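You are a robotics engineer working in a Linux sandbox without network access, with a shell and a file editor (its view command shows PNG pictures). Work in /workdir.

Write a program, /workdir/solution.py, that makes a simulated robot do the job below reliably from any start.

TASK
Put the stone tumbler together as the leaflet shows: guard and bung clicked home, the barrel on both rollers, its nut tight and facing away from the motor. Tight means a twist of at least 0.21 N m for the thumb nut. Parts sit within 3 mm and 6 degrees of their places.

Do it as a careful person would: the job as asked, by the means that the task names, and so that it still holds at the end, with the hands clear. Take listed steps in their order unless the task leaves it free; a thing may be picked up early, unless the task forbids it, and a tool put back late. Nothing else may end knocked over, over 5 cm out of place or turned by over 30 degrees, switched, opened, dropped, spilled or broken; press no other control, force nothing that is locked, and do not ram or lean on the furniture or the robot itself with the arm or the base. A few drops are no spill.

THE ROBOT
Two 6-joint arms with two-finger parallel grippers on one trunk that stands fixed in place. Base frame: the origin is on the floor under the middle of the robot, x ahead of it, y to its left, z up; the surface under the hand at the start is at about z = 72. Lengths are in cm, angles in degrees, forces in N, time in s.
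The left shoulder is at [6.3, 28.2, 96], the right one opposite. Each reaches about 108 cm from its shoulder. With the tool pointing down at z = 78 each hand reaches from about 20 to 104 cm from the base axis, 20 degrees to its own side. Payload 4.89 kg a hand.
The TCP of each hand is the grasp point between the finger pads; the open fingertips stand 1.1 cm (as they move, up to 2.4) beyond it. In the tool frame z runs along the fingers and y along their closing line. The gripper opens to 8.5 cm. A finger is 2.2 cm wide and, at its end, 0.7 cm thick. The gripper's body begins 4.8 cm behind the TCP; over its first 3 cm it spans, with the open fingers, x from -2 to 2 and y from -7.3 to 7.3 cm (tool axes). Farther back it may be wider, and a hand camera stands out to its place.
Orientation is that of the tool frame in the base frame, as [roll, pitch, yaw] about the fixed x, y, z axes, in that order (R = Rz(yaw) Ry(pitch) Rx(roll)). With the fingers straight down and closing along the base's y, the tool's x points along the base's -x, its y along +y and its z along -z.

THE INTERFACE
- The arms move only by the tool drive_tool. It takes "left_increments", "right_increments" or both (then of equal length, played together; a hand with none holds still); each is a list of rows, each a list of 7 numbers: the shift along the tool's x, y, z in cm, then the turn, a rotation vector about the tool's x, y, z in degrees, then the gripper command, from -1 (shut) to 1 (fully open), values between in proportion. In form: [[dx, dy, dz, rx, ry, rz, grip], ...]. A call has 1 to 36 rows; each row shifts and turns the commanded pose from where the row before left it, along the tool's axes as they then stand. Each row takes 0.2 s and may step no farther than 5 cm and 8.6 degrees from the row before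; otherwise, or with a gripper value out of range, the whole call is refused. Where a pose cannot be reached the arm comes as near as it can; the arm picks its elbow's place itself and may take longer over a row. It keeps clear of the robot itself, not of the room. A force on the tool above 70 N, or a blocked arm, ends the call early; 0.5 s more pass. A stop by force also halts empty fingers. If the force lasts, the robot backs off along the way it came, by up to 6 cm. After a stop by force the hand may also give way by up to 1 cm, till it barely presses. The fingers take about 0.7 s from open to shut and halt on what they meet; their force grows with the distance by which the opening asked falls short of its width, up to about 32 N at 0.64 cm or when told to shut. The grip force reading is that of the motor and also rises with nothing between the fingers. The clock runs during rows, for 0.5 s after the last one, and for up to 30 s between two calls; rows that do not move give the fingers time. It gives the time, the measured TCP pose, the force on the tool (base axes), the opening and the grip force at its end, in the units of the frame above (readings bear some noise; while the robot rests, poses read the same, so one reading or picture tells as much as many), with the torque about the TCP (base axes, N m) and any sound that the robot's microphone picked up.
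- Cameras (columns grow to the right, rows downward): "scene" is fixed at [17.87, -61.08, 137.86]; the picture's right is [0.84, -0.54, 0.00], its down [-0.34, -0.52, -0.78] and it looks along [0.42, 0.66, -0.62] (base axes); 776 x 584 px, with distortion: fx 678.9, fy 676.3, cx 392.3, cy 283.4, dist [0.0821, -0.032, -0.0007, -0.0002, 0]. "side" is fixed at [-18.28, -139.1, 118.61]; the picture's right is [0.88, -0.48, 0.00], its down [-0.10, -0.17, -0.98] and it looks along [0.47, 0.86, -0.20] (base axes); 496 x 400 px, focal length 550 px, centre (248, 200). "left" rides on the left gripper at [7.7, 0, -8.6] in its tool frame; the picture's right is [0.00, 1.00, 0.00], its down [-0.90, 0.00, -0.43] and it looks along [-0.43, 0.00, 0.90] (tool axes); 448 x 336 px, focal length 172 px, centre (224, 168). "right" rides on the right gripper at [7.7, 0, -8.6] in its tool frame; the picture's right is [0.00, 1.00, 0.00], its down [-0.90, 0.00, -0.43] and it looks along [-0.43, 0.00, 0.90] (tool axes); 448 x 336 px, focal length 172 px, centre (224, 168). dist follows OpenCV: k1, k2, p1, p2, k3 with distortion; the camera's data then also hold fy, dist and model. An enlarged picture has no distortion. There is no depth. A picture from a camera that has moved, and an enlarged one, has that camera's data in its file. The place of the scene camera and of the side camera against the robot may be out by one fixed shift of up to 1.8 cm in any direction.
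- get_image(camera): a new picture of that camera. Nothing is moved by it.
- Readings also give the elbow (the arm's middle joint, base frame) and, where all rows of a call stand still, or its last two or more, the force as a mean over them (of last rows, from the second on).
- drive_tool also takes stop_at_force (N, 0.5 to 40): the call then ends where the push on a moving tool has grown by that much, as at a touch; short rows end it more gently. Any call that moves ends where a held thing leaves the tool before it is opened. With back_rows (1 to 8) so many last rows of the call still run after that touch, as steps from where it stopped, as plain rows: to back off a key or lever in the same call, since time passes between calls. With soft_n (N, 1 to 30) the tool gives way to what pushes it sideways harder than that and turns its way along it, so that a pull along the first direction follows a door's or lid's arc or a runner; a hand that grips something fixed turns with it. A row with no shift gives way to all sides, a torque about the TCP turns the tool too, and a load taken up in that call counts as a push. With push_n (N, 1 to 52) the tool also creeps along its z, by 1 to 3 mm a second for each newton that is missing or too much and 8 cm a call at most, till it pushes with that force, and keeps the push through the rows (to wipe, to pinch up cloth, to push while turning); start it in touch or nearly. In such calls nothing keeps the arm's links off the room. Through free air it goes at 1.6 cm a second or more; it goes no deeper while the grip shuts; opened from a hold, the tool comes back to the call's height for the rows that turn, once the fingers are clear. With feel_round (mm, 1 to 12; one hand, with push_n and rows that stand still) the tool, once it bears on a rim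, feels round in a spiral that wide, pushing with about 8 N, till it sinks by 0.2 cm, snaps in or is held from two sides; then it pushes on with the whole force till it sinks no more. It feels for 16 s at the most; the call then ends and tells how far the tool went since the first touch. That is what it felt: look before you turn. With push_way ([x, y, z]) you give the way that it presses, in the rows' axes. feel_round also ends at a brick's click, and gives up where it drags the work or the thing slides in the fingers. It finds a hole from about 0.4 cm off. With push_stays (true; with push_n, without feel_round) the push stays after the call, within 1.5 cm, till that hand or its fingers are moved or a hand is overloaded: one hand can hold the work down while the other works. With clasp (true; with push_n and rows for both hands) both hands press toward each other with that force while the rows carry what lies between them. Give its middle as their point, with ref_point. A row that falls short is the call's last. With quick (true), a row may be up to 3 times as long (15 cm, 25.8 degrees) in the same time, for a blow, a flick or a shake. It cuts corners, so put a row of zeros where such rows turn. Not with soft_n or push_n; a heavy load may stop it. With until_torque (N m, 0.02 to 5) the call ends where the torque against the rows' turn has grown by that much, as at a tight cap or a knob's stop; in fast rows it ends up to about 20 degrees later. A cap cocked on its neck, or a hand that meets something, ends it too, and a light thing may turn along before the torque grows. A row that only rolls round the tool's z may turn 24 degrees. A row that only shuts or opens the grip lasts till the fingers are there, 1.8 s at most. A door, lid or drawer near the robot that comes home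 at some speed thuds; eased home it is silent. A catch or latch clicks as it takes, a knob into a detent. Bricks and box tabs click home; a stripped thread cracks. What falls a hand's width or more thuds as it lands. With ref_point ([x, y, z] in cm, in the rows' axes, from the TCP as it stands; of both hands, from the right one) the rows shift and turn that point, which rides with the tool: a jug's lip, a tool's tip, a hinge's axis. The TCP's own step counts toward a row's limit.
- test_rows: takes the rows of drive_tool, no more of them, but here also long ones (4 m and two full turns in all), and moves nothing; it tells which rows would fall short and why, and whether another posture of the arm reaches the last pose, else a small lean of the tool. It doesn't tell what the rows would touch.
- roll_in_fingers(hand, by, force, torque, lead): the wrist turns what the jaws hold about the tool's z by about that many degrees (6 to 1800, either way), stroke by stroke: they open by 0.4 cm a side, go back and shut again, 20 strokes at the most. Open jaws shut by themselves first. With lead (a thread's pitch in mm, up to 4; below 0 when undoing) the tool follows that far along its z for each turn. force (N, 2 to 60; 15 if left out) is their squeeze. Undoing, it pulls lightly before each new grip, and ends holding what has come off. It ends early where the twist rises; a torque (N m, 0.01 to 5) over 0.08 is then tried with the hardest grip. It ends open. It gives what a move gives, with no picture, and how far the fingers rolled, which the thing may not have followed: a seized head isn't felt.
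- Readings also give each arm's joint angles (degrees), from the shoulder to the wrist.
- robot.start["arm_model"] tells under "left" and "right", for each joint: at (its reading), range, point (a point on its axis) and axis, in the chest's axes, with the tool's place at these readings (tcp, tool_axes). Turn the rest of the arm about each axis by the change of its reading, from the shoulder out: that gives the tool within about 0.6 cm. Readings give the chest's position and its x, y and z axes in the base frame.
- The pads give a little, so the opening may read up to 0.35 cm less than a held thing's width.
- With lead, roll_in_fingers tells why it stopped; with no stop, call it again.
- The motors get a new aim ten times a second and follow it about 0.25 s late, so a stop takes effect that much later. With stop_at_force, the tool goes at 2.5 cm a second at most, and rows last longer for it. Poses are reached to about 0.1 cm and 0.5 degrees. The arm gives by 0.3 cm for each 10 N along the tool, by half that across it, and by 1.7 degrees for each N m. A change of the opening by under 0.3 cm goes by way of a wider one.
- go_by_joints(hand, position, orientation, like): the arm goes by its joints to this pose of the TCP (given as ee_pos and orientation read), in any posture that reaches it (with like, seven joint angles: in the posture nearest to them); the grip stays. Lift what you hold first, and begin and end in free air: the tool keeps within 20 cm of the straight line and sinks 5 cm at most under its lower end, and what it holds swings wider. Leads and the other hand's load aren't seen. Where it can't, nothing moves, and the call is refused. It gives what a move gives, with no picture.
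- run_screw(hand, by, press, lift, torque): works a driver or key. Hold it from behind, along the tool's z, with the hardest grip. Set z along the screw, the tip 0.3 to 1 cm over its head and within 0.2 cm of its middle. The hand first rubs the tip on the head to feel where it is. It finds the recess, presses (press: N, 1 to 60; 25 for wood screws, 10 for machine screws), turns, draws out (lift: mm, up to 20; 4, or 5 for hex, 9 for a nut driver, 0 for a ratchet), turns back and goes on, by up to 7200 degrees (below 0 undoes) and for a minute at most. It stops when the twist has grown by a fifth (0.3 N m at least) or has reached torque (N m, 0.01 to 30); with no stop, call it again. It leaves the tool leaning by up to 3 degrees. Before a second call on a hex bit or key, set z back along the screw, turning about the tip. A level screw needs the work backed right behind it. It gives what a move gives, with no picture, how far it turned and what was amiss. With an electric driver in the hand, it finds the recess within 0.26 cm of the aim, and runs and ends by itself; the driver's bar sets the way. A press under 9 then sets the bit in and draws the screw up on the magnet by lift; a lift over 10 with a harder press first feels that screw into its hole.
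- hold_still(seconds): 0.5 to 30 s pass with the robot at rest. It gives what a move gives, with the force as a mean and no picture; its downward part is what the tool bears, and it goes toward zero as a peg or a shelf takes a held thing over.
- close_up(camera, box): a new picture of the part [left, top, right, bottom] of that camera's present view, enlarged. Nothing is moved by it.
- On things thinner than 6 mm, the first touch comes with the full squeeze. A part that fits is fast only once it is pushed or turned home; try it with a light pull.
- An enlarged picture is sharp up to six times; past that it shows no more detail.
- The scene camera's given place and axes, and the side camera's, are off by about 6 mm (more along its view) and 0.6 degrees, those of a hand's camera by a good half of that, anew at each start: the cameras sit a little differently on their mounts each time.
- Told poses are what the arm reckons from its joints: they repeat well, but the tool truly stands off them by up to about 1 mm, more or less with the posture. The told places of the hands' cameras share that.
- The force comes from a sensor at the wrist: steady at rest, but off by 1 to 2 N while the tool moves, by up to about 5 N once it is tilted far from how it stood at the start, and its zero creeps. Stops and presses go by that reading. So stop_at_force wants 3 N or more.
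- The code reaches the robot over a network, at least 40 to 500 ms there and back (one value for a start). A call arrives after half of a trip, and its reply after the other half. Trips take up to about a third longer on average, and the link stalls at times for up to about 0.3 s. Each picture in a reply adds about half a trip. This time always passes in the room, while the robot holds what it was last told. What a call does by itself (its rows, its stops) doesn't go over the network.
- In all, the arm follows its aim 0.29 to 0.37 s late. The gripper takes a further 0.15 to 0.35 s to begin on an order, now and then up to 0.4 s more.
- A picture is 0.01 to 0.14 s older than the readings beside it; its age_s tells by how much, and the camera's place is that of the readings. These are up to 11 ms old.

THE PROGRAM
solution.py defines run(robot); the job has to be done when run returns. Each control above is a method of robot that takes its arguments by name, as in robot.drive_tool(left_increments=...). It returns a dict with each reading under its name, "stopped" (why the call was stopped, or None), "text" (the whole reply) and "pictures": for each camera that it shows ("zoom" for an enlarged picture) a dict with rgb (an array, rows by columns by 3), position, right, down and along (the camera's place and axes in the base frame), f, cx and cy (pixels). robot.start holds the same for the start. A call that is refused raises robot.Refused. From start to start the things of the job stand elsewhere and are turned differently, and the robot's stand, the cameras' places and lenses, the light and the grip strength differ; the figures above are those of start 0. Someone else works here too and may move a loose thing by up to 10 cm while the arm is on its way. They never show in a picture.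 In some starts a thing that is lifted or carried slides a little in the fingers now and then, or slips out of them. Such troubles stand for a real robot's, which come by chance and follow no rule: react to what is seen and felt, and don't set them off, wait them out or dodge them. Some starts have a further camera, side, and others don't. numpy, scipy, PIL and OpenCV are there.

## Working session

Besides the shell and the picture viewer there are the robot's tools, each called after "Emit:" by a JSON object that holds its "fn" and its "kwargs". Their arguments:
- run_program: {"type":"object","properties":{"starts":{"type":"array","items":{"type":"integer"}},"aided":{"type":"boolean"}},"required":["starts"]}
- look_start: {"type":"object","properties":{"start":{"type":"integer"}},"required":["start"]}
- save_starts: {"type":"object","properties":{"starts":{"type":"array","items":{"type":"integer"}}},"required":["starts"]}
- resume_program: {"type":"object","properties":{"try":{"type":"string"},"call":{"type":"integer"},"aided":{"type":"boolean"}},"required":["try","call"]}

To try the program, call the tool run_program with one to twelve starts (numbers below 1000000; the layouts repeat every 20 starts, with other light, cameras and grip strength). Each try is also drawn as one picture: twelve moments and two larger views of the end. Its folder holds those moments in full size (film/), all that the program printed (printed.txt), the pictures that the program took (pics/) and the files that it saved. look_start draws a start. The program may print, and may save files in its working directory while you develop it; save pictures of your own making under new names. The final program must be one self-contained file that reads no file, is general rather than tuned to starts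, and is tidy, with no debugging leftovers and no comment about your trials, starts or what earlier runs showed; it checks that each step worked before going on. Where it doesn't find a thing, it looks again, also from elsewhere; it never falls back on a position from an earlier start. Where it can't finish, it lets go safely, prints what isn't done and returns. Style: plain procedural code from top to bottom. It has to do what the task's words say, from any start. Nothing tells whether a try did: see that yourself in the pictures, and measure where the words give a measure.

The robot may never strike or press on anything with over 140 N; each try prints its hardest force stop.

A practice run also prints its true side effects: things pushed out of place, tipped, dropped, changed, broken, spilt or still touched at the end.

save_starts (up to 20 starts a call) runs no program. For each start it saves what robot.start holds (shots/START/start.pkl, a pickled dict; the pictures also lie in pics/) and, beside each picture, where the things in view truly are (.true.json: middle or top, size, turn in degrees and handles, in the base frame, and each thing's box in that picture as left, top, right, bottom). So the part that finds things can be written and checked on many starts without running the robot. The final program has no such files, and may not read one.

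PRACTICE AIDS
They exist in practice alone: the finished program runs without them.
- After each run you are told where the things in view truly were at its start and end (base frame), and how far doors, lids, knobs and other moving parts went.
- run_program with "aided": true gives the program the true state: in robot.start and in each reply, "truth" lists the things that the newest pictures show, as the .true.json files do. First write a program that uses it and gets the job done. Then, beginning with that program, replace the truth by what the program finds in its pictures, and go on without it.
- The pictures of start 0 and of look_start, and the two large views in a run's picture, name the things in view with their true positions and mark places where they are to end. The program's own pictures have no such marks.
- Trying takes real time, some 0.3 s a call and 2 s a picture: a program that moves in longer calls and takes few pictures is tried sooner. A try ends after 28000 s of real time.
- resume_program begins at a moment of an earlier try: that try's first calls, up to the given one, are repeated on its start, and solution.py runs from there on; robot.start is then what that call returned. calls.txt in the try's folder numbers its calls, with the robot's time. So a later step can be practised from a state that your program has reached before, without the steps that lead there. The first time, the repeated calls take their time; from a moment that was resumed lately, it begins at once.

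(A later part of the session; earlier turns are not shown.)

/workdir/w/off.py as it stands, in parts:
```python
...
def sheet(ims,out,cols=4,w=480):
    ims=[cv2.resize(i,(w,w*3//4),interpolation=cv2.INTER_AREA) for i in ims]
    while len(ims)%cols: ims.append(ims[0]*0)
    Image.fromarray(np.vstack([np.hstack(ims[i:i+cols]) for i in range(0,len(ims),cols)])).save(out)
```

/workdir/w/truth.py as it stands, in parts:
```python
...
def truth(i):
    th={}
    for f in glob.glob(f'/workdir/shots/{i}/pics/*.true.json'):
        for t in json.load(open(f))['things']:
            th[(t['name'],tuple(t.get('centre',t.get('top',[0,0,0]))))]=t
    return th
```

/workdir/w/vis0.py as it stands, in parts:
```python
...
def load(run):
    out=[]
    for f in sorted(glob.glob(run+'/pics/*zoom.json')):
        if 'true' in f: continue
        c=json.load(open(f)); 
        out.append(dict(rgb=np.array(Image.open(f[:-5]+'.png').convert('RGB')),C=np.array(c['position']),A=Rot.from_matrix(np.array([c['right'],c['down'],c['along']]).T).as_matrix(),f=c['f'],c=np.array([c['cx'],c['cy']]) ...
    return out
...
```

```bash
cd /workdir; cat w/src/c_motion.py w/src/d_vision.py
```

```text
# ---------------------------------------------------------------- moving the arms

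def tool(hand):
    readings = state["readings"]
    return (vec(*readings[hand + "_ee_pos"]),
            Rotation.from_euler("xyz", readings[hand + "_orientation"], degrees=True).as_matrix())


def opening(hand):
    return state["readings"][hand + "_grip_width"]


def force(hand):
    return vec(*state["readings"][hand + "_contact_force"])


def drive(rows, **options):
    """Plays rows of six numbers, given by hand, with each hand's present grip. Tells why it stopped."""
    for first in range(0, max(map(len, rows.values())), 36):
        increments = {hand + "_increments": [[*map(float, row), state["grip"][hand]] for row in some[first:first + 36]]
                      for hand, some in rows.items()}
        state["readings"] = state["robot"].drive_tool(**increments, **options)
        if state["readings"]["stopped"]:
            break
    return state["readings"]["stopped"]


def still(count):
    return [np.zeros(6)] * count


def rows_through(poses, pace=4.0, spin=8.0):
    """Rows along straight lines through the poses, starting and ending softly."""
    rows = []
    for (p0, r0), (p1, r1) in zip(poses, poses[1:]):
        rotation = turn_between(r0, r1)
        count = max(1, int(np.ceil(max(np.linalg.norm(p1 - p0) / pace, np.linalg.norm(rotation) / spin))))
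        shares = np.ones(count) if count < 2 else np.r_[0.35, 0.65, np.ones(count - 2), 0.65, 0.35]
        for share in shares / count:
            rows.append(np.r_[r0.T @ (p1 - p0) * share, rotation * share])
            r0 = r0 @ turn(*rotation * share)
    return rows


def move(hand, *poses, pace=4.0, exact=False):
    """Moves through the poses and settles at the last; with exact, corrects what is left over."""
    for _ in range(4 if exact else 2):
        stopped = drive({hand: rows_through([tool(hand), *poses], pace) + still(2)})
        if stopped:
            raise Trouble(f"the {hand} arm was stopped: {stopped}")
        poses = poses[-1:]
        off = np.linalg.norm(tool(hand)[0] - poses[0][0])
        askew = np.linalg.norm(turn_between(tool(hand)[1], poses[0][1]))
        if off < (0.035 if exact else 0.25) and askew < (0.25 if exact else 1.0):
            break
    if off > 1.5:
        raise Trouble(f"the {hand} arm cannot reach {np.round(poses[0][0], 1)}")


def set_opening(hand, width):
    state["grip"][hand] = float(np.clip(width / 4.25 - 1, -1, 1))
    drive({hand: still(1)})
    drive({hand: still(2)})


def arm_bearing(hand, position):
    """The heading of the arm's plane when the hand points down at a position."""
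    span = position[:2] - state["base"][hand]
    aside = np.degrees(np.arcsin(min(1.0, 13.0 / np.linalg.norm(span))))
    return heading(span) + (aside if hand == "left" else -aside)


def wrist_roll(hand, pose):
    """How far the wrist is turned from the middle of its range at a pose with the fingers about down."""
    return wrapped(heading(pose[1][:, 1]) - 90 - arm_bearing(hand, pose[0]))


def reaches(hand, pose):
    wrist = pose[0] - 24.2 * pose[1][:, 2]
    out = np.sqrt(max(np.sum((wrist[:2] - state["base"][hand]) ** 2) - 13.0 ** 2, 0)) - 10
    return 15 < np.hypot(out, wrist[2] - state["shoulder_z"]) < 79 and abs(wrist_roll(hand, pose)) < 168


def travel(hand, pose, height, exact=False):
    """Goes up to a height, across and down to a pose, rolling the wrist the way that its range allows."""
    start = tool(hand)
    first = vec(*start[0][:2], max(start[0][2], height)), start[1]
    last = vec(*pose[0][:2], max(pose[0][2], height)), pose[1]
    way = [first, last, pose]
    rolls = wrist_roll(hand, first), wrist_roll(hand, last)
    if abs(rolls[0] - rolls[1]) > 120:
        middle = (first[0] + last[0]) / 2
        way.insert(1, (middle, turn(z=np.mean(rolls) + arm_bearing(hand, middle)) @ DOWN))
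    move(hand, *way, exact=exact)


# ---------------------------------------------------------------- pictures

def as_view(hand, picture):
    axes = Rotation.from_matrix(np.array([picture["right"], picture["down"], picture["along"]]).T).as_matrix()
    tones = cv2.GaussianBlur(np.sqrt(picture["rgb"].astype(np.float32) / 255), (0, 0), 0.9)
    return {"hand": hand, "rgb": picture["rgb"], "tones": tones, "told": (vec(*picture["position"]), axes),
            "f": picture["f"], "centre": vec(picture["cx"], picture["cy"]) - 0.5,
            "tool": tool(hand), "opening": opening(hand)}


def camera(view):
    """The camera's pose, with the measured error of its mount."""
    return compose(view["told"], state["mount_error"][view["hand"]])


def project(view, points):
    seen = local(camera(view), points)
    return view["centre"] + view["f"] * seen[..., :2] / np.maximum(seen[..., 2:], 0.1)


def onto_plane(view, pixels, z):
    eye, axes = camera(view)
    rays = np.c_[(pixels - view["centre"]) / view["f"], np.ones(len(pixels))] @ axes.T
    return eye + rays * (z - eye[2]) / np.minimum(rays[:, 2:], -1e-3)


def look(hand, centre, radius):
    """An enlarged picture of a ball round a point."""
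    wide = dict(state["wide_view"][hand], told=compose(tool(hand), state["mount"][hand]))
    height, width = wide["rgb"].shape[:2]
    around = np.vstack([EYE, -EYE]) @ camera(wide)[1].T
    pixels = project(wide, centre + radius * around)
    low, high = pixels.min(0), pixels.max(0)
    zoom = np.clip(min(vec(width, height) / (high - low)), 1.05, 6.0)
    half = vec(width, height) / zoom / 2
    middle = np.clip((low + high) / 2, half, vec(width, height) - half)
    box = [int(round(value)) for value in (*(middle - half), *(middle + half))]
    return as_view(hand, state["robot"].close_up(camera=hand, box=box)["pictures"]["zoom"])


def viewpoint(hand, target, distance, rotation, aside=0.0):
    """The tool pose that has the target at a distance, so many degrees from the camera's axis, away from the fingers."""
    eye, axes = state["mount"][hand]
    return target - rotation @ (eye + distance * axes @ turn(x=aside)[:, 2]), rotation


def visible_edges(form, pose, view, others=()):
    """The edge points that a view shows: their places, pixels and normals in the picture."""
    eye = camera(view)[0]
    own_eye = local(pose, eye)
    edges = [form["edges"]]
    for radius, z0, z1 in form["outlines"]:
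        spread = np.arccos(min(1.0, radius / max(np.hypot(*own_eye[:2]), 1e-6)))
        for a in np.arctan2(own_eye[1], own_eye[0]) + vec(-spread, spread)[:2 if spread > 0.5 else 0]:
            x, y = radius * np.cos(a), radius * np.sin(a)
            edges.append(line((x, y, z0), (x, y, z1), 6 + int(2 * (z1 - z0))))
    edges = np.vstack(edges)
    points = pose[0] + edges[:, :3] @ pose[1].T
    pixels = project(view, points)
    along = project(view, points + 0.01 * edges[:, 3:] @ pose[1].T) - pixels
    length = np.linalg.norm(along, axis=1)
    height, width = view["rgb"].shape[:2]
    shown = (pixels > 3).all(1) & (pixels < (width - 4, height - 4)).all(1) & (length > 0.25 * np.median(length))
    for solids, where in [(form["solids"], pose), (finger_solids(view["opening"]), view["tool"]), *others]:
        shown &= ~hidden(solids, local(where, points), local(where, eye))
    return points[shown], pixels[shown], along[shown][:, ::-1] * (1, -1) / length[shown, None]


def pixels_per_cm(view, point):
    return view["f"] / max(local(camera(view), point)[2], 1.0)


def sample(image, pixels):
    pixels = pixels.astype(np.float32)
    return cv2.remap(image, pixels[..., 0], pixels[..., 1], cv2.INTER_LINEAR, borderMode=cv2.BORDER_REPLICATE)


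def edge_offsets(view, pixels, normals, reach):
    """How far along its normal the picture's edge lies from each pixel, and how clear it is (0 to 1)."""
    steps = np.arange(-reach - 1, reach + 1.01, 0.5)
    across = pixels[:, None] + steps[None, :, None] * normals[:, None]
    sideways = (normals[:, ::-1] * (1, -1))[:, None]
    profile = sum(sample(view["tones"], across + k * sideways) for k in (-2, -1, 0, 1, 2)) / 5
    slope = np.linalg.norm(profile[:, 2:] - profile[:, :-2], axis=2)
    before, here, after = slope[:, :-2], slope[:, 1:-1], slope[:, 2:]
    steps = steps[2:-2]
    merit = np.minimum(here, 0.08) * np.exp(-0.5 * (steps / (0.6 * reach)) ** 2) * ((here >= before) & (here > after))
    best = np.arange(len(pixels)), merit.argmax(1)
    bend = np.minimum(before[best] - 2 * here[best] + after[best], -1e-9)
    offsets = steps[best[1]] + np.clip(0.25 * (before[best] - after[best]) / bend, -0.5, 0.5)
    return offsets, np.clip((here[best] - 0.008) / 0.025, 0, 1) * (merit[best] > 0)


def search(form, position, rotations, shifts, view, step, others=()):
    """Of all rotations and shifts, the pose whose edges agree best with the picture's, and its score."""
    dx, dy = (cv2.Sobel(view["tones"], cv2.CV_32F, *order, scale=1 / 8) for order in ((1, 0), (0, 1)))
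    xx, yy, xy = (dx * dx).sum(2), (dy * dy).sum(2), (dx * dy).sum(2)
    field = np.dstack([xx - yy, 2 * xy]) / (xx + yy + 0.025 ** 2)[..., None]
    field = cv2.GaussianBlur(field, (0, 0), max(0.5, 0.5 * step * pixels_per_cm(view, position)))
    best = (position, rotations[0]), -1.0
    for rotation in rotations:
        points, _, normals = visible_edges(form, (position, rotation), view, others)
        if len(points) < 12:
            continue
        wanted = np.c_[normals[:, 0] ** 2 - normals[:, 1] ** 2, 2 * normals[:, 0] * normals[:, 1]]
        scores = (sample(field, project(view, points[None] + shifts[:, None])) * wanted).sum(2).mean(1)
        if scores.max() > best[1]:
            best = (position + shifts[scores.argmax()], rotation), float(scores.max())
    return best


def grid(step, *spans):
    """Shifts on a grid; each span is the vector out to which it goes, both ways."""
    shifts = np.zeros((1, 3))
    for span in spans:
        count = int(np.ceil(np.linalg.norm(span) / step))
        shifts = (shifts[:, None] + np.linspace(-1, 1, 2 * count + 1)[None, :, None] * span).reshape(-1, 3)
    return shifts


def fit(form, pose, views, leeway, axes=EYE, reach=0.25, others=(), mount_leeway=None):
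    """Fits a shape's edges to the pictures. Gives the pose and the share of edge points that agree.

    leeway is how far the pose is expected to be off: three shifts and three turns, in the given axes.
    With mount_leeway the error of the camera's mount is fitted too.
    """
    hand = views[0]["hand"]
    stiffness = 1 / np.maximum(np.r_[leeway, mount_leeway or np.zeros(6)], 1e-6) ** 2
    total, agreeing = np.zeros(12), 0.0
    for narrowing in (1, 1, 0.7, 0.5, 0.5, 0.35, 0.35, 0.35):
        slopes, gaps, weights, scales = [], [], [], []
        for view in views:
            points, pixels, normals = visible_edges(form, pose, view, others)
            if len(points) == 0:
                continue
            eye, lens = camera(view)
            seen = (points - eye) @ lens
            zoom = view["f"] / seen[:, 2]
            offsets, clear = edge_offsets(view, pixels, normals, max(2.5, reach * narrowing * np.median(zoom)))
            pull = np.c_[normals, -(normals * seen[:, :2]).sum(1) / seen[:, 2]]
            world = pull @ lens.T
            slopes.append(np.c_[world @ axes, np.radians(np.cross(points - pose[0], world)) @ axes,
                                -pull, -np.radians(np.cross(seen, pull))])
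            gaps.append(offsets / zoom)
            weights.append(clear)
            scales.append(np.maximum(0.25 * reach * narrowing, 0.7 / zoom))
        if sum(map(len, gaps)) < 12:
            return pose, 0.0
        slopes, gaps, weights, scales = map(np.concatenate, (slopes, gaps, weights, scales))
        change = np.zeros(12)
        for _ in range(5):
            trust = weights / (1 + ((gaps - slopes @ change) / scales) ** 2) / (5 * scales) ** 2
            change = np.linalg.solve(slopes.T @ (slopes * trust[:, None]) + np.diag(stiffness),
                                     slopes.T @ (trust * gaps) - stiffness * total)
        total += change
        pose = pose[0] + axes @ change[:3], turn(*axes @ change[3:6]) @ pose[1]
        if mount_leeway:
            state["mount_error"][hand] = compose(state["mount_error"][hand], (change[6:9], turn(*change[9:])))
        agreeing = np.mean((weights > 0.3) & (abs(gaps - slopes @ change) < np.maximum(0.045, 1.5 * scales)))
    return pose, float(agreeing)


def begin(robot):
    start = robot.start
    chest = vec(*start["chest position"])
    state.update(robot=robot, readings=start, grip={hand: 1.0 for hand in HANDS}, shoulder_z=chest[2],
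                 base={hand: (chest + start["arm_model"][hand]["point"][0])[:2] for hand in HANDS},
                 mount_error={hand: (np.zeros(3), EYE) for hand in HANDS})
    state["wide_view"] = {hand: as_view(hand, start["pictures"][hand]) for hand in HANDS}
    state["mount"] = {hand: compose(inverse(tool(hand)), state["wide_view"][hand]["told"]) for hand in HANDS}
```

```bash
cd /workdir; cat w/off.py w/t1.py w/e1.py w/t2.py; ls runs; nproc; free -g
```

```text
import glob, pickle, sys
for _f in sorted(glob.glob('/workdir/w/src/*.py')): exec(compile(open(_f).read(),_f,'exec'))
from PIL import Image
np.set_printoptions(precision=3,suppress=True,linewidth=200)
def revive(v):
    v['tones']=cv2.GaussianBlur(np.sqrt(v['rgb'].astype(np.float32)/255),(0,0),0.9); return v
def overlay(items,view,others=()):
    im=cv2.resize(view['rgb'],None,fx=1.5,fy=1.5,interpolation=cv2.INTER_CUBIC)
    for form,pose in items:
        pts,px,n=visible_edges(form,pose,view,others)
        if not len(px): continue
        off,cl=edge_offsets(view,px,n,4)
        for q,o,c in zip(px,off,cl):
            cv2.circle(im,tuple(np.round(((q+.5)*1.5-.5)*8).astype(int)),10,(0,255,0) if c>.3 and abs(o)<1.2 else (255,0,255),-1,cv2.LINE_AA,3)
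    return im
def sheet(ims,out,cols=4,w=480):
    ims=[cv2.resize(i,(w,w*3//4),interpolation=cv2.INTER_AREA) for i in ims]
    while len(ims)%cols: ims.append(ims[0]*0)
    Image.fromarray(np.vstack([np.hstack(ims[i:i+cols]) for i in range(0,len(ims),cols)])).save(out)
exec(open('/workdir/w/off.py').read())
import time
D=pickle.load(open(sys.argv[1]+'/data.pkl','rb'))
state['mount_error']={h:(np.zeros(3),EYE) for h in HANDS}
f=[t for t in D['truth'] if t['name']=='tumbler frame'][0]['centre']; O=vec(f[0],f[1],72)
for hand in HANDS:
    t0=time.time()
    V=[revive(v) for v in D['cal'][hand]]
    pose=(O+[.5,-.4,0],EYE)
    pose,s=search(FRAME,pose[0],[turn(z=a) for a in (-2,0,2)],grid(.15,vec(2,0,0),vec(0,2,0)),V[0],.15)
    pose,q=fit(FRAME,pose,V[:1],[1,1,1,0,0,3],reach=.3); print(pose[0]-O,s,q)
    for v in V:
        p,s=search(FRAME,pose[0],[pose[1]],grid(.1,vec(1.5,0,0),vec(0,1.5,0)),v,.1)
        p,q=fit(FRAME,p,[v],[1,1,1,.5,.5,1],reach=.2); print('  ',p[0]-O,round(s,2),round(q,2))
        pts,px,n=visible_edges(FRAME,p,v); v['marks']=local(p,pts),px
    from scipy.optimize import least_squares
    def res(x):
        state['mount_error'][hand]=(x[:3],turn(*x[3:6]))
        return np.concatenate([((project(v,pose[0]+x[6:9]+v['marks'][0]@(turn(z=x[9])@pose[1]).T)-v['marks'][1])/pixels_per_cm(v,pose[0])).ravel() for v in V]+[x[:6]*.1])
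    x=least_squares(res,np.zeros(10)).x; print(x, np.std(res(x)))
    pose=pose[0]+x[6:9],turn(z=x[9])@pose[1]
    pose,q=fit(FRAME,pose,V,[1,1,1,0,0,3],reach=.2,mount_leeway=[.5]*3+[.5]*3)
    print(hand,pose[0]-O,turn_between(EYE,pose[1]),q,state['mount_error'][hand][0],turn_between(EYE,state['mount_error'][hand][1]),time.time()-t0)
    for v in V:
        p,q=fit(FRAME,pose,[v],[1,1,1,0,0,0],reach=.2); print('  ',p[0]-O,round(q,2))
forms={'bearing block':BLOCK,'gear guard':GUARD,'tumbler barrel':BARREL,'barrel lid':LID,'rubber bung':BUNG,'thumb nut':NUT}
for t,a,b in D['near']:
    if t['name'] not in forms: continue
    F=forms[t['name']]; c=vec(*t['centre'][:2],72); t0=time.time()
    rots=[turn(z=a) for a in range(0,360 if F is GUARD else 180,6)] if F in (BLOCK,GUARD) else [EYE]
    for v in (a,b):
        revive(v)
        p,s=search(F,c+[.3,.2,0],rots,grid(.1,vec(.7,0,0),vec(0,.7,0)),v,.1)
        p,q=fit(F,p,[v],[1,1,.1,0,0,5 if len(rots)>1 else 0])
        print(t['name'],p[0]-c,round(heading(p[1][:,0])-90,1),t['yaw'],round(s,2),round(q,2),round(time.time()-t0,2))

import pickle
def run(robot):
    begin(robot)
    D=dict(truth=robot.start['truth'],mount=state['mount'],survey=[],cal={'left':[],'right':[]},near=[])
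    def keep(v): return {k:x for k,x in v.items() if k!='tones'}
    def upd():
        for t in state['readings'].get('truth',[]):
            if not any(t['name']==u['name'] and t.get('centre')==u.get('centre') for u in D['truth']): D['truth'].append(t)
    for hand,sts in (('right',((44,-30),(72,-30))),('left',((44,0),(70,2),(72,30),(44,30)))):
        for x,y in sts:
            move(hand,(vec(x,y,114 if x<50 else 110),DOWN if x<50 else turn(y=-8)@DOWN))
            r=robot.close_up(camera=hand,box=[100,4,348,190])
            D['survey'].append(keep(as_view(hand,r['pictures']['zoom'])))
            for t in r.get('truth',[]):
                if not any(t['name']==u['name'] and t.get('centre')==u.get('centre') for u in D['truth']): D['truth'].append(t)
        if hand=='right': move(hand,(vec(45,-45,110),DOWN))
    f=[t for t in D['truth'] if t['name']=='tumbler frame'][0]['centre']
    O=vec(f[0],f[1],72)
    for hand in ('left','right'):
        end=O+[0,-11.75,4.3]; mid=O+[0,-4.25,4.3]
        for tgt,rad,dist,R,aside in ((mid,10.5,28,turn(y=10)@DOWN,10),(end,5.5,17,DOWN,10),(end,5.5,17,turn(z=90)@DOWN,10),(end,5.5,17,turn(z=-90)@DOWN,10),(end,5.5,22,turn(z=-60)@turn(y=30)@DOWN,5),(end,5.5,24,turn(z=40)@turn(y=-28)@DOWN,10)):
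            p=viewpoint(hand,tgt,dist,R,aside)
            print(hand,np.round(p[0]-O,1),reaches(hand,p))
            travel(hand,p,88)
            D['cal'][hand].append(keep(look(hand,tgt,rad)))
        for t in D['truth']:
            c=vec(*t.get('centre',[0,0,0]))
            if t['name'] in ('bearing block','gear guard','roller cradle') and hand=='left' and c[1]>-15 or t['name'] in ('tumbler barrel','barrel lid','rubber bung','thumb nut') and hand=='right':
                if t['name']=='bearing block' and sum(n[0]['name']==t['name'] for n in D['near'])>=2: continue
                p=viewpoint(hand,c,27,DOWN,12)
                travel(hand,p,90)
                D['near'].append((t,keep(look(hand,c,14)),keep(look(hand,c,max(t['size'])*(1.15 if 'cradle' in t['name'] else .75)+.5))))
        travel(hand,(vec(45,45 if hand=='left' else -45,105),DOWN),100)
    pickle.dump(D,open('data.pkl','wb'))
exec(open('/workdir/w/off.py').read())
sys.path.insert(0,'w'); from truth import truth
class R: pass
rows={}
ims=[]
for i in range(20):
    r=R(); r.start=pickle.load(open(f'shots/{i}/start.pkl','rb')); begin(r)
    th=truth(i)
    if i<3: print(state['mount']['left'][0],state['mount']['right'][0],turn_between(EYE,state['mount']['left'][1]))
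    for h in HANDS:
        v=state['wide_view'][h]; L=np.log(cv2.GaussianBlur(v['rgb'].astype(np.float32),(0,0),.7)+4)
        F=np.dstack([L[...,0]-L[...,1],L[...,1]-L[...,2],L[...,1]])
        T=np.median(F[:150,60:390].reshape(-1,3),0); rows.setdefault('table',[]).append(T)
        G=(F-T)[:110,60:390].reshape(-1,3); rows.setdefault('table lo',[]).append(np.percentile(G,5,axis=0)); rows.setdefault('table hi',[]).append(np.percentile(G,95,axis=0))
        for (n,c),t in th.items():
            o={'bearing block':(0,0,1),'gear guard':(0,0,2),'tumbler barrel':(-4,0,2),'barrel lid':(-3,0,0),'rubber bung':(-2.5,0,-.6),'thumb nut':(-1,0,.5),'tumbler frame':(0,-3,-1.7),'plain roller':(0,0,1),'roller cradle':(0,0,-.7)}.get(n)
            if o is None: continue
            P=vec(*c)+o
            u=project(v,P)
            if 20<u[0]<428 and 5<u[1]<190: rows.setdefault(n,[]).append(sample(F,u[None,None])[0,0]-T)
    ims.append(state['wide_view']['right' if i%2 else 'left']['rgb'])
for n,r in rows.items():
    r=np.array(r); print(f'{n:16s}',len(r),'min',r.min(0),'p15',np.percentile(r,15,axis=0),'med',np.median(r,0),'max',r.max(0))
sheet(ims,'w/m1.png',5,380)
002_start0
003_start1
004_start0
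005_start0
006_start1
007_start0
008_start21
008_start22
008_start23
008_start24
009_start21
2
               total        used        free      shared  buff/cache   available
Mem:               3           0           3           0           0           3
Swap:              0           0           0
```

View /workdir/start0/pics/000_scene.png

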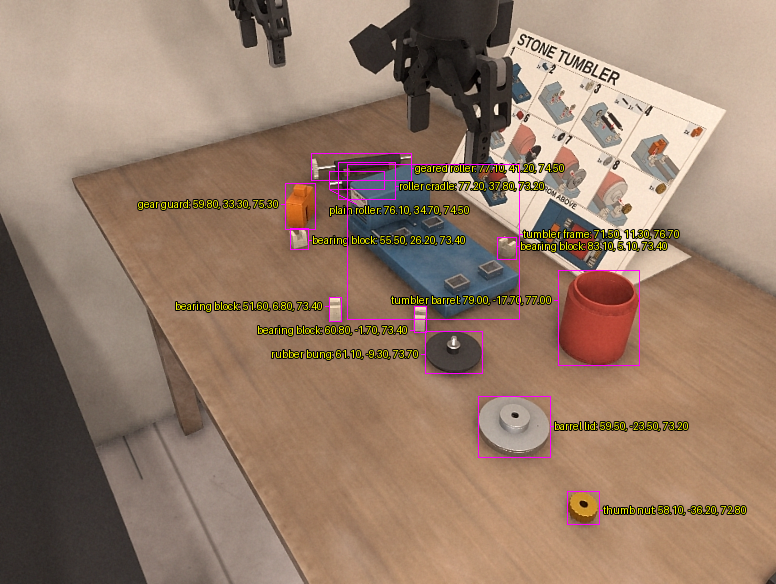

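```bash
cd /workdir; cat w/truth.py; python -c "
import sys; sys.path.insert(0,'w')
from truth import truth
for i in range(20):
    th=truth(i); print(i, '; '.join(f\"{n[:9]} {c[0]:.0f},{c[1]:.0f}\"+(f\"/{t['yaw']}\" if n in('gear guard','roller cradle','bearing block') or 'leaf' in n else '') for (n,c),t in th.items() if n not in('plain roller','geared roller')))
" | cut -c1-420; ls runs/008_start21 runs/008_start21/pics | head -40; cat shots/0/pics/000_scene.true.json | head -c 1500
```

```text
import json,glob,pickle
def truth(i):
    th={}
    for f in glob.glob(f'/workdir/shots/{i}/pics/*.true.json'):
        for t in json.load(open(f))['things']:
            th[(t['name'],tuple(t.get('centre',t.get('top',[0,0,0]))))]=t
    return th
0 bearing b 52,7/-29.0; bearing b 83,5/-167.0; bearing b 56,26/-95.0; bearing b 61,-2/141.0; tumbler b 79,-18; barrel li 60,-24; gear guar 60,33/-47.0; rubber bu 61,-9; thumb nut 58,-36; tumbler f 72,11; roller cr 77,38/-108.0
1 bearing b 38,14/71.0; bearing b 60,-18/135.0; bearing b 31,16/-168.0; bearing b 28,-2/-109.0; tumbler b 29,-22; barrel li 53,-32; gear guar 69,13/-179.0; rubber bu 41,-23; thumb nut 57,-13; tumbler f 56,6; roller cr 59,37/-111.0; leaflet 83,4/-90.0
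2 bearing b 79,23/95.0; bearing b 45,14/-73.0; bearing b 58,-11/-24.0; bearing b 55,-1/-62.0; tumbler b 85,-27; barrel li 70,-19; gear guar 48,-1/-166.0; rubber bu 52,-30; thumb nut 68,-38; tumbler f 66,6; roller cr 62,36/-104.0
3 bearing b 39,-2/-71.0; bearing b 44,-15/-105.0; bearing b 45,-1/-153.0; bearing b 50,10/-83.0; tumbler b 68,-21; barrel li 53,-41; gear guar 66,37/153.0; rubber bu 55,-20; thumb nut 50,-10; roller cr 66,24/-101.0; leaflet 84,-9/-91.0; tumbler f 62,1
4 bearing b 48,-7/-166.0; bearing b 38,16/-61.0; bearing b 33,30/163.0; bearing b 27,-16/-79.0; tumbler b 58,-14; barrel li 50,-28; gear guar 32,20/4.0; rubber bu 40,-12; thumb nut 74,-24; tumbler f 56,11; roller cr 45,40/-65.0; leaflet 83,3/-89.0
5 bearing b 41,19/40.0; bearing b 37,15/-89.0; bearing b 71,18/-4.0; bearing b 48,-14/-159.0; tumbler b 87,-30; barrel li 50,-45; gear guar 48,17/-175.0; rubber bu 42,3; thumb nut 62,-21; tumbler f 62,1; leaflet 87,2/-91.0; roller cr 60,30/-117.0
6 bearing b 42,-1/-80.0; bearing b 44,-8/145.0; bearing b 66,3/114.0; bearing b 36,6/-18.0; tumbler b 55,-11; barrel li 49,-26; gear guar 44,25/-48.0; rubber bu 30,-6; thumb nut 65,-14; tumbler f 56,11; roller cr 58,40/-92.0; leaflet 80,10/-91.0
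7 bearing b 67,-18/-174.0; bearing b 40,17/-8.0; bearing b 58,-20/148.0; bearing b 36,11/-172.0; tumbler b 74,-31; barrel li 50,-37; gear guar 47,-0/118.0; rubber bu 45,-11; thumb nut 57,-28; tumbler f 62,1; leaflet 82,-0/-89.0; roller cr 57,27/-72.0
8 bearing b 60,-9/-50.0; bearing b 68,21/132.0; bearing b 83,2/93.0; bearing b 58,6/-141.0; tumbler b 76,-23; barrel li 68,-38; gear guar 56,1/-88.0; rubber bu 53,-21; thumb nut 85,-14; roller cr 67,31/-100.0; marble sa 69,-65; marble sa 62,-65; marble sa 54,-65
9 bearing b 65,44/126.0; bearing b 45,12/38.0; bearing b 47,28/-138.0; bearing b 29,-2/-118.0; tumbler b 78,-29; barrel li 47,-23; gear guar 45,23/-77.0; rubber bu 53,-11; thumb nut 67,-9; tumbler f 62,11; roller cr 68,35/-98.0; leaflet 86,3/-89.0
10 bearing b 67,-2/-173.0; bearing b 30,-15/-74.0; bearing b 68,6/132.0; bearing b 50,-31/7.0; tumbler b 70,-44; barrel li 39,-36; gear guar 41,7/-141.0; rubber bu 39,-6; thumb nut 57,-30; tumbler f 56,1; roller cr 53,23/-93.0; leaflet 82,-9/-88.0
11 bearing b 73,1/167.0; bearing b 73,10/43.0; bearing b 46,12/152.0; bearing b 42,-18/-134.0; tumbler b 43,-1; barrel li 62,-32; gear guar 75,34/82.0; rubber bu 85,-31; thumb nut 53,-18; roller cr 58,27/-97.0; tumbler f 62,1; leaflet 87,0/-90.0
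12 bearing b 68,12/114.0; bearing b 69,21/-125.0; bearing b 28,14/40.0; bearing b 72,-20/116.0; tumbler b 48,-32; barrel li 35,-10; gear guar 41,4/-109.0; rubber bu 51,-18; thumb nut 76,-26; roller cr 49,32/-72.0; tumbler f 56,6; leaflet 83,4/-90.0
13 bearing b 44,12/-152.0; bearing b 54,9/-48.0; bearing b 46,2/42.0; bearing b 67,-14/-23.0; tumbler b 72,-25; barrel li 43,-21; gear guar 54,15/163.0; rubber bu 57,-15; thumb nut 43,-8; roller cr 73,36/-104.0; tumbler f 66,6
14 bearing b 38,-1/-20.0; bearing b 74,27/69.0; bearing b 55,16/-141.0; bearing b 43,11/110.0; tumbler b 73,-19; barrel li 69,-37; gear guar 47,3/10.0; rubber bu 54,-29; thumb nut 56,-18; roller cr 59,32/-96.0; tumbler f 66,6
15 bearing b 74,2/155.0; bearing b 40,22/51.0; bearing b 72,20/67.0; bearing b 53,29/-3.0; tumbler b 66,-29; barrel li 39,-21; gear guar 46,24/7.0; rubber bu 32,10; thumb nut 62,-11; tumbler f 62,11; roller cr 70,40/-105.0; leaflet 88,9/-90.0
16 bearing b 54,16/-49.0; bearing b 61,-27/-179.0; bearing b 53,8/-179.0; bearing b 56,12/149.0; tumbler b 70,-25; barrel li 62,-45; gear guar 77,9/-5.0; rubber bu 44,1; thumb nut 38,-26; roller cr 64,30/-79.0; leaflet 92,-6/-91.0; tumbler f 66,1
17 bearing b 40,-1/84.0; bearing b 36,7/-158.0; bearing b 47,23/81.0; bearing b 49,-4/-33.0; tumbler b 67,-20; barrel li 43,-37; gear guar 50,12/42.0; rubber bu 45,-18; thumb nut 64,-31; leaflet 87,-10/-87.0; roller cr 60,29/-112.0; tumbler f 62,1
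18 bearing b 48,30/68.0; bearing b 58,-8/134.0; bearing b 48,6/103.0; bearing b 53,26/-51.0; tumbler b 87,-25; barrel li 68,-31; gear guar 68,49/54.0; rubber bu 48,13; thumb nut 41,5; roller cr 68,38/-92.0; tumbler f 66,11
19 bearing b 46,23/-13.0; bearing b 53,-16/-172.0; bearing b 58,-13/75.0; bearing b 69,9/158.0; tumbler b 63,-25; barrel li 41,-37; gear guar 43,12/49.0; rubber bu 32,-22; thumb nut 76,-36; tumbler f 56,6; roller cr 57,34/-69.0; leaflet 82,2/-87.0
runs/008_start21:
calls.txt
film
film.png
pics
printed.txt
solution.py

runs/008_start21/pics:
000_left.json
000_left.png
000_right.json
000_right.png
000_scene.json
000_scene.png
000_side.json
000_side.png
002_zoom.json
002_zoom.png
005_zoom.json
005_zoom.png
009_zoom.json
009_zoom.png
{"time_s": 0.0, "things": [{"name": "bearing block", "centre": [51.6, 6.8, 73.4], "size": [1.6, 2.4, 2.7], "yaw": -29.0, "tilt": 0, "foot_top_z": [72.0, 74.7], "box": [329, 297, 341, 321]}, {"name": "bearing block", "centre": [83.1, 5.1, 73.4], "size": [1.6, 2.4, 2.7], "yaw": -167.0, "tilt": 0, "foot_top_z": [72.0, 74.7], "box": [497, 237, 516, 259]}, {"name": "bearing block", "centre": [55.5, 26.2, 73.4], "size": [1.6, 2.4, 2.7], "yaw": -95.0, "tilt": 0, "foot_top_z": [72.0, 74.7], "box": [290, 228, 308, 249]}, {"name": "bearing block", "centre": [60.8, -1.7, 73.4], "size": [1.6, 2.4, 2.7], "yaw": 141.0, "tilt": 0, "foot_top_z": [72.0, 74.7], "box": [414, 306, 426, 332]}, {"name": "geared roller", "centre": [77.1, 41.2, 74.5], "size": [3.6, 3.6, 19.8], "yaw": -108.0, "tilt": 90, "foot_top_z": [72.6, 76.4], "box": [311, 153, 411, 180]}, {"name": "plain roller", "centre": [76.1, 34.7, 74.5], "size": [2.2, 2.2, 17.6], "yaw": -108.0, "tilt": 90, "foot_top_z": [73.3, 75.7], "box": [329, 171, 384, 189]}, {"name": "tumbler barrel",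 "centre": [79.0, -17.7, 77.0], "size": [9.0, 9.0, 10.0], "yaw": -21.0, "tilt": 0, "foot_top_z": [72.0, 82.0], "box": [558, 270, 639, 365]}, {"name": "barrel lid", "centre": [59.5, -23.5, 73.2], "size": [8.5, 8.5, 2.5], "yaw": -67.0, "tilt": 0, "foot_top_z": [72.0, 74.5], "box": [478, 396, 550, 457]}, {"name": "gear guard", "centre": [59.8, 33.3, 75.3], "size": [2.9, 6.2, 6.6], "yaw": -47.0, "tilt": 0, "foot_top_z": [72.0, 78.6], "box": [285, 183, 315, 22
```

```bash
cd /workdir; python - <<'E'
import sys; sys.path.insert(0,'w')
from truth import truth
for i in range(20):
    for (n,c),t in truth(i).items():
        if n in('leaflet',) or (i<3 and 'roller' in n): print(i,{k:v for k,v in t.items() if k!='box'})
E
cat runs/009_start21/calls.txt | head -12; python - <<'E'
import pickle
s=pickle.load(open('/workdir/shots/3/start.pkl','rb'))
print(s.keys()); print(s['text'][:1500])
E
```

```text
0 {'name': 'geared roller', 'centre': [77.1, 41.2, 74.5], 'size': [3.6, 3.6, 19.8], 'yaw': -108.0, 'tilt': 90, 'foot_top_z': [72.6, 76.4]}
0 {'name': 'plain roller', 'centre': [76.1, 34.7, 74.5], 'size': [2.2, 2.2, 17.6], 'yaw': -108.0, 'tilt': 90, 'foot_top_z': [73.3, 75.7]}
0 {'name': 'roller cradle', 'centre': [77.2, 37.8, 73.2], 'size': [11.0, 11.0, 2.4], 'yaw': -108.0, 'tilt': 0, 'foot_top_z': [72.0, 74.4]}
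1 {'name': 'geared roller', 'centre': [59.3, 40.4, 74.5], 'size': [3.6, 3.6, 19.8], 'yaw': -111.0, 'tilt': 90, 'foot_top_z': [72.6, 76.4]}
1 {'name': 'plain roller', 'centre': [58.1, 34.0, 74.5], 'size': [2.2, 2.2, 17.6], 'yaw': -111.0, 'tilt': 90, 'foot_top_z': [73.3, 75.7]}
1 {'name': 'roller cradle', 'centre': [59.3, 37.1, 73.2], 'size': [11.0, 11.0, 2.4], 'yaw': -111.0, 'tilt': 0, 'foot_top_z': [72.0, 74.4]}
1 {'name': 'leaflet', 'centre': [82.9, 4.0, 85.3], 'size': [42.0, 19.3, 26.5], 'yaw': -90.0, 'tilt': 0, 'foot_top_z': [72.0, 98.5]}
2 {'name': 'geared roller', 'centre': [61.5, 39.4, 74.5], 'size': [3.6, 3.6, 19.8], 'yaw': -104.0, 'tilt': 90, 'foot_top_z': [72.6, 76.4]}
2 {'name': 'plain roller', 'centre': [60.9, 32.9, 74.5], 'size': [2.2, 2.2, 17.6], 'yaw': -104.0, 'tilt': 90, 'foot_top_z': [73.3, 75.7]}
2 {'name': 'roller cradle', 'centre': [61.7, 36.1, 73.2], 'size': [11.0, 11.0, 2.4], 'yaw': -104.0, 'tilt': 0, 'foot_top_z': [72.0, 74.4]}
3 {'name': 'leaflet', 'centre': [84.2, -9.3, 85.3], 'size': [42.0, 19.3, 26.5], 'yaw': -91.0, 'tilt': 0, 'foot_top_z': [72.0, 98.5]}
4 {'name': 'leaflet', 'centre': [82.7, 2.6, 85.3], 'size': [42.0, 19.3, 26.5], 'yaw': -89.0, 'tilt': 0, 'foot_top_z': [72.0, 98.5]}
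5 {'name': 'leaflet', 'centre': [86.6, 2.1, 85.3], 'size': [42.0, 19.3, 26.5], 'yaw': -91.0, 'tilt': 0, 'foot_top_z': [72.0, 98.5]}
6 {'name': 'leaflet', 'centre': [79.6, 10.3, 85.3], 'size': [42.0, 19.3, 26.5], 'yaw': -91.0, 'tilt': 0, 'foot_top_z': [72.0, 98.5]}
7 {'name': 'leaflet', 'centre': [81.5, -0.1, 85.3], 'size': [42.0, 19.3, 26.5], 'yaw': -89.0, 'tilt': 0, 'foot_top_z': [72.0, 98.5]}
9 {'name': 'leaflet', 'centre': [85.6, 2.9, 85.3], 'size': [42.0, 19.3, 26.5], 'yaw': -89.0, 'tilt': 0, 'foot_top_z': [72.0, 98.5]}
10 {'name': 'leaflet', 'centre': [82.3, -9.0, 85.3], 'size': [42.0, 19.3, 26.5], 'yaw': -88.0, 'tilt': 0, 'foot_top_z': [72.0, 98.5]}
11 {'name': 'leaflet', 'centre': [86.8, 0.3, 85.3], 'size': [42.0, 19.3, 26.5], 'yaw': -90.0, 'tilt': 0, 'foot_top_z': [72.0, 98.5]}
12 {'name': 'leaflet', 'centre': [82.9, 4.0, 85.3], 'size': [42.0, 19.3, 26.5], 'yaw': -90.0, 'tilt': 0, 'foot_top_z': [72.0, 98.5]}
15 {'name': 'leaflet', 'centre': [87.9, 9.0, 85.3], 'size': [42.0, 19.3, 26.5], 'yaw': -90.0, 'tilt': 0, 'foot_top_z': [72.0, 98.5]}
16 {'name': 'leaflet', 'centre': [91.9, -6.1, 85.3], 'size': [42.0, 19.3, 26.5], 'yaw': -91.0, 'tilt': 0, 'foot_top_z': [72.0, 98.5]}
17 {'name': 'leaflet', 'centre': [86.8, -10.2, 85.3], 'size': [42.0, 19.3, 26.5], 'yaw': -87.0, 'tilt': 0, 'foot_top_z': [72.0, 98.5]}
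19 {'name': 'leaflet', 'centre': [82.1, 1.8, 85.3], 'size': [42.0, 19.3, 26.5], 'yaw': -87.0, 'tilt': 0, 'foot_top_z': [72.0, 98.5]}
1 3.0 s drive_tool
2 3.0 s close_up
3 6.3 s drive_tool
4 6.4 s close_up
5 9.6 s drive_tool
6 13.2 s drive_tool
7 13.3 s close_up
8 16.3 s drive_tool
9 16.4 s close_up
10 19.6 s drive_tool
11 19.7 s close_up
12 22.9 s drive_tool
dict_keys(['stopped', 'text', 'clock', 'left_ee_pos', 'left_orientation', 'left_contact_force', 'left_moment', 'left_grip_width', 'left_finger_force', 'left_joint angles', 'left_elbow', 'right_ee_pos', 'right_orientation', 'right_contact_force', 'right_moment', 'right_grip_width', 'right_finger_force', 'right_joint angles', 'right_elbow', 'chest position', 'chest axes', 'pictures', 'arm_model'])
clock: 0.0
left_ee_pos: [60.06, 30.01, 102.65]
left_orientation: [-179.9, -0.1, -179.9]
left_contact_force: [0.0, 0.0, 0.0]
left_moment: [0.0, 0.0, 0.0]
left_grip_width: 8.52
left_finger_force: 0.0
left_joint angles: [-1.5, 8.3, 0.0, 98.2, 106.5, 89.9, -1.4]
left_elbow: [12.19, 41.49, 138.11]
right_ee_pos: [57.57, -19.28, 103.85]
right_orientation: [-180.0, 0.0, 180.0]
right_contact_force: [0.0, 0.0, 0.0]
right_moment: [0.0, 0.0, 0.0]
right_grip_width: 8.52
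right_finger_force: 0.2
right_joint angles: [10.0, 9.2, 0.0, 95.4, 104.6, 90.0, 10.1]
right_elbow: [12.59, -40.1, 137.9]
chest position: [-0.01, 0.01, 96.01]
chest axes: [[1.0, 0.0, 0.0], [0.0, 1.0, 0.0], [0.0, 0.0, 1.0]]
```

```bash
cd /workdir; python - <<'E'
exec(open('/workdir/w/off.py').read())
D=pickle.load(open('runs/009_start21/data.pkl','rb'))
ims=[v['rgb'] for v in D['survey']]+[b['rgb'] for t,a,b in D['near'] if 'cradle' in t['name']]+[a['rgb'] for t,a,b in D['near']][:5]
sheet(ims,'w/m1.png',4,440)
E
```

```text
(no output)
```

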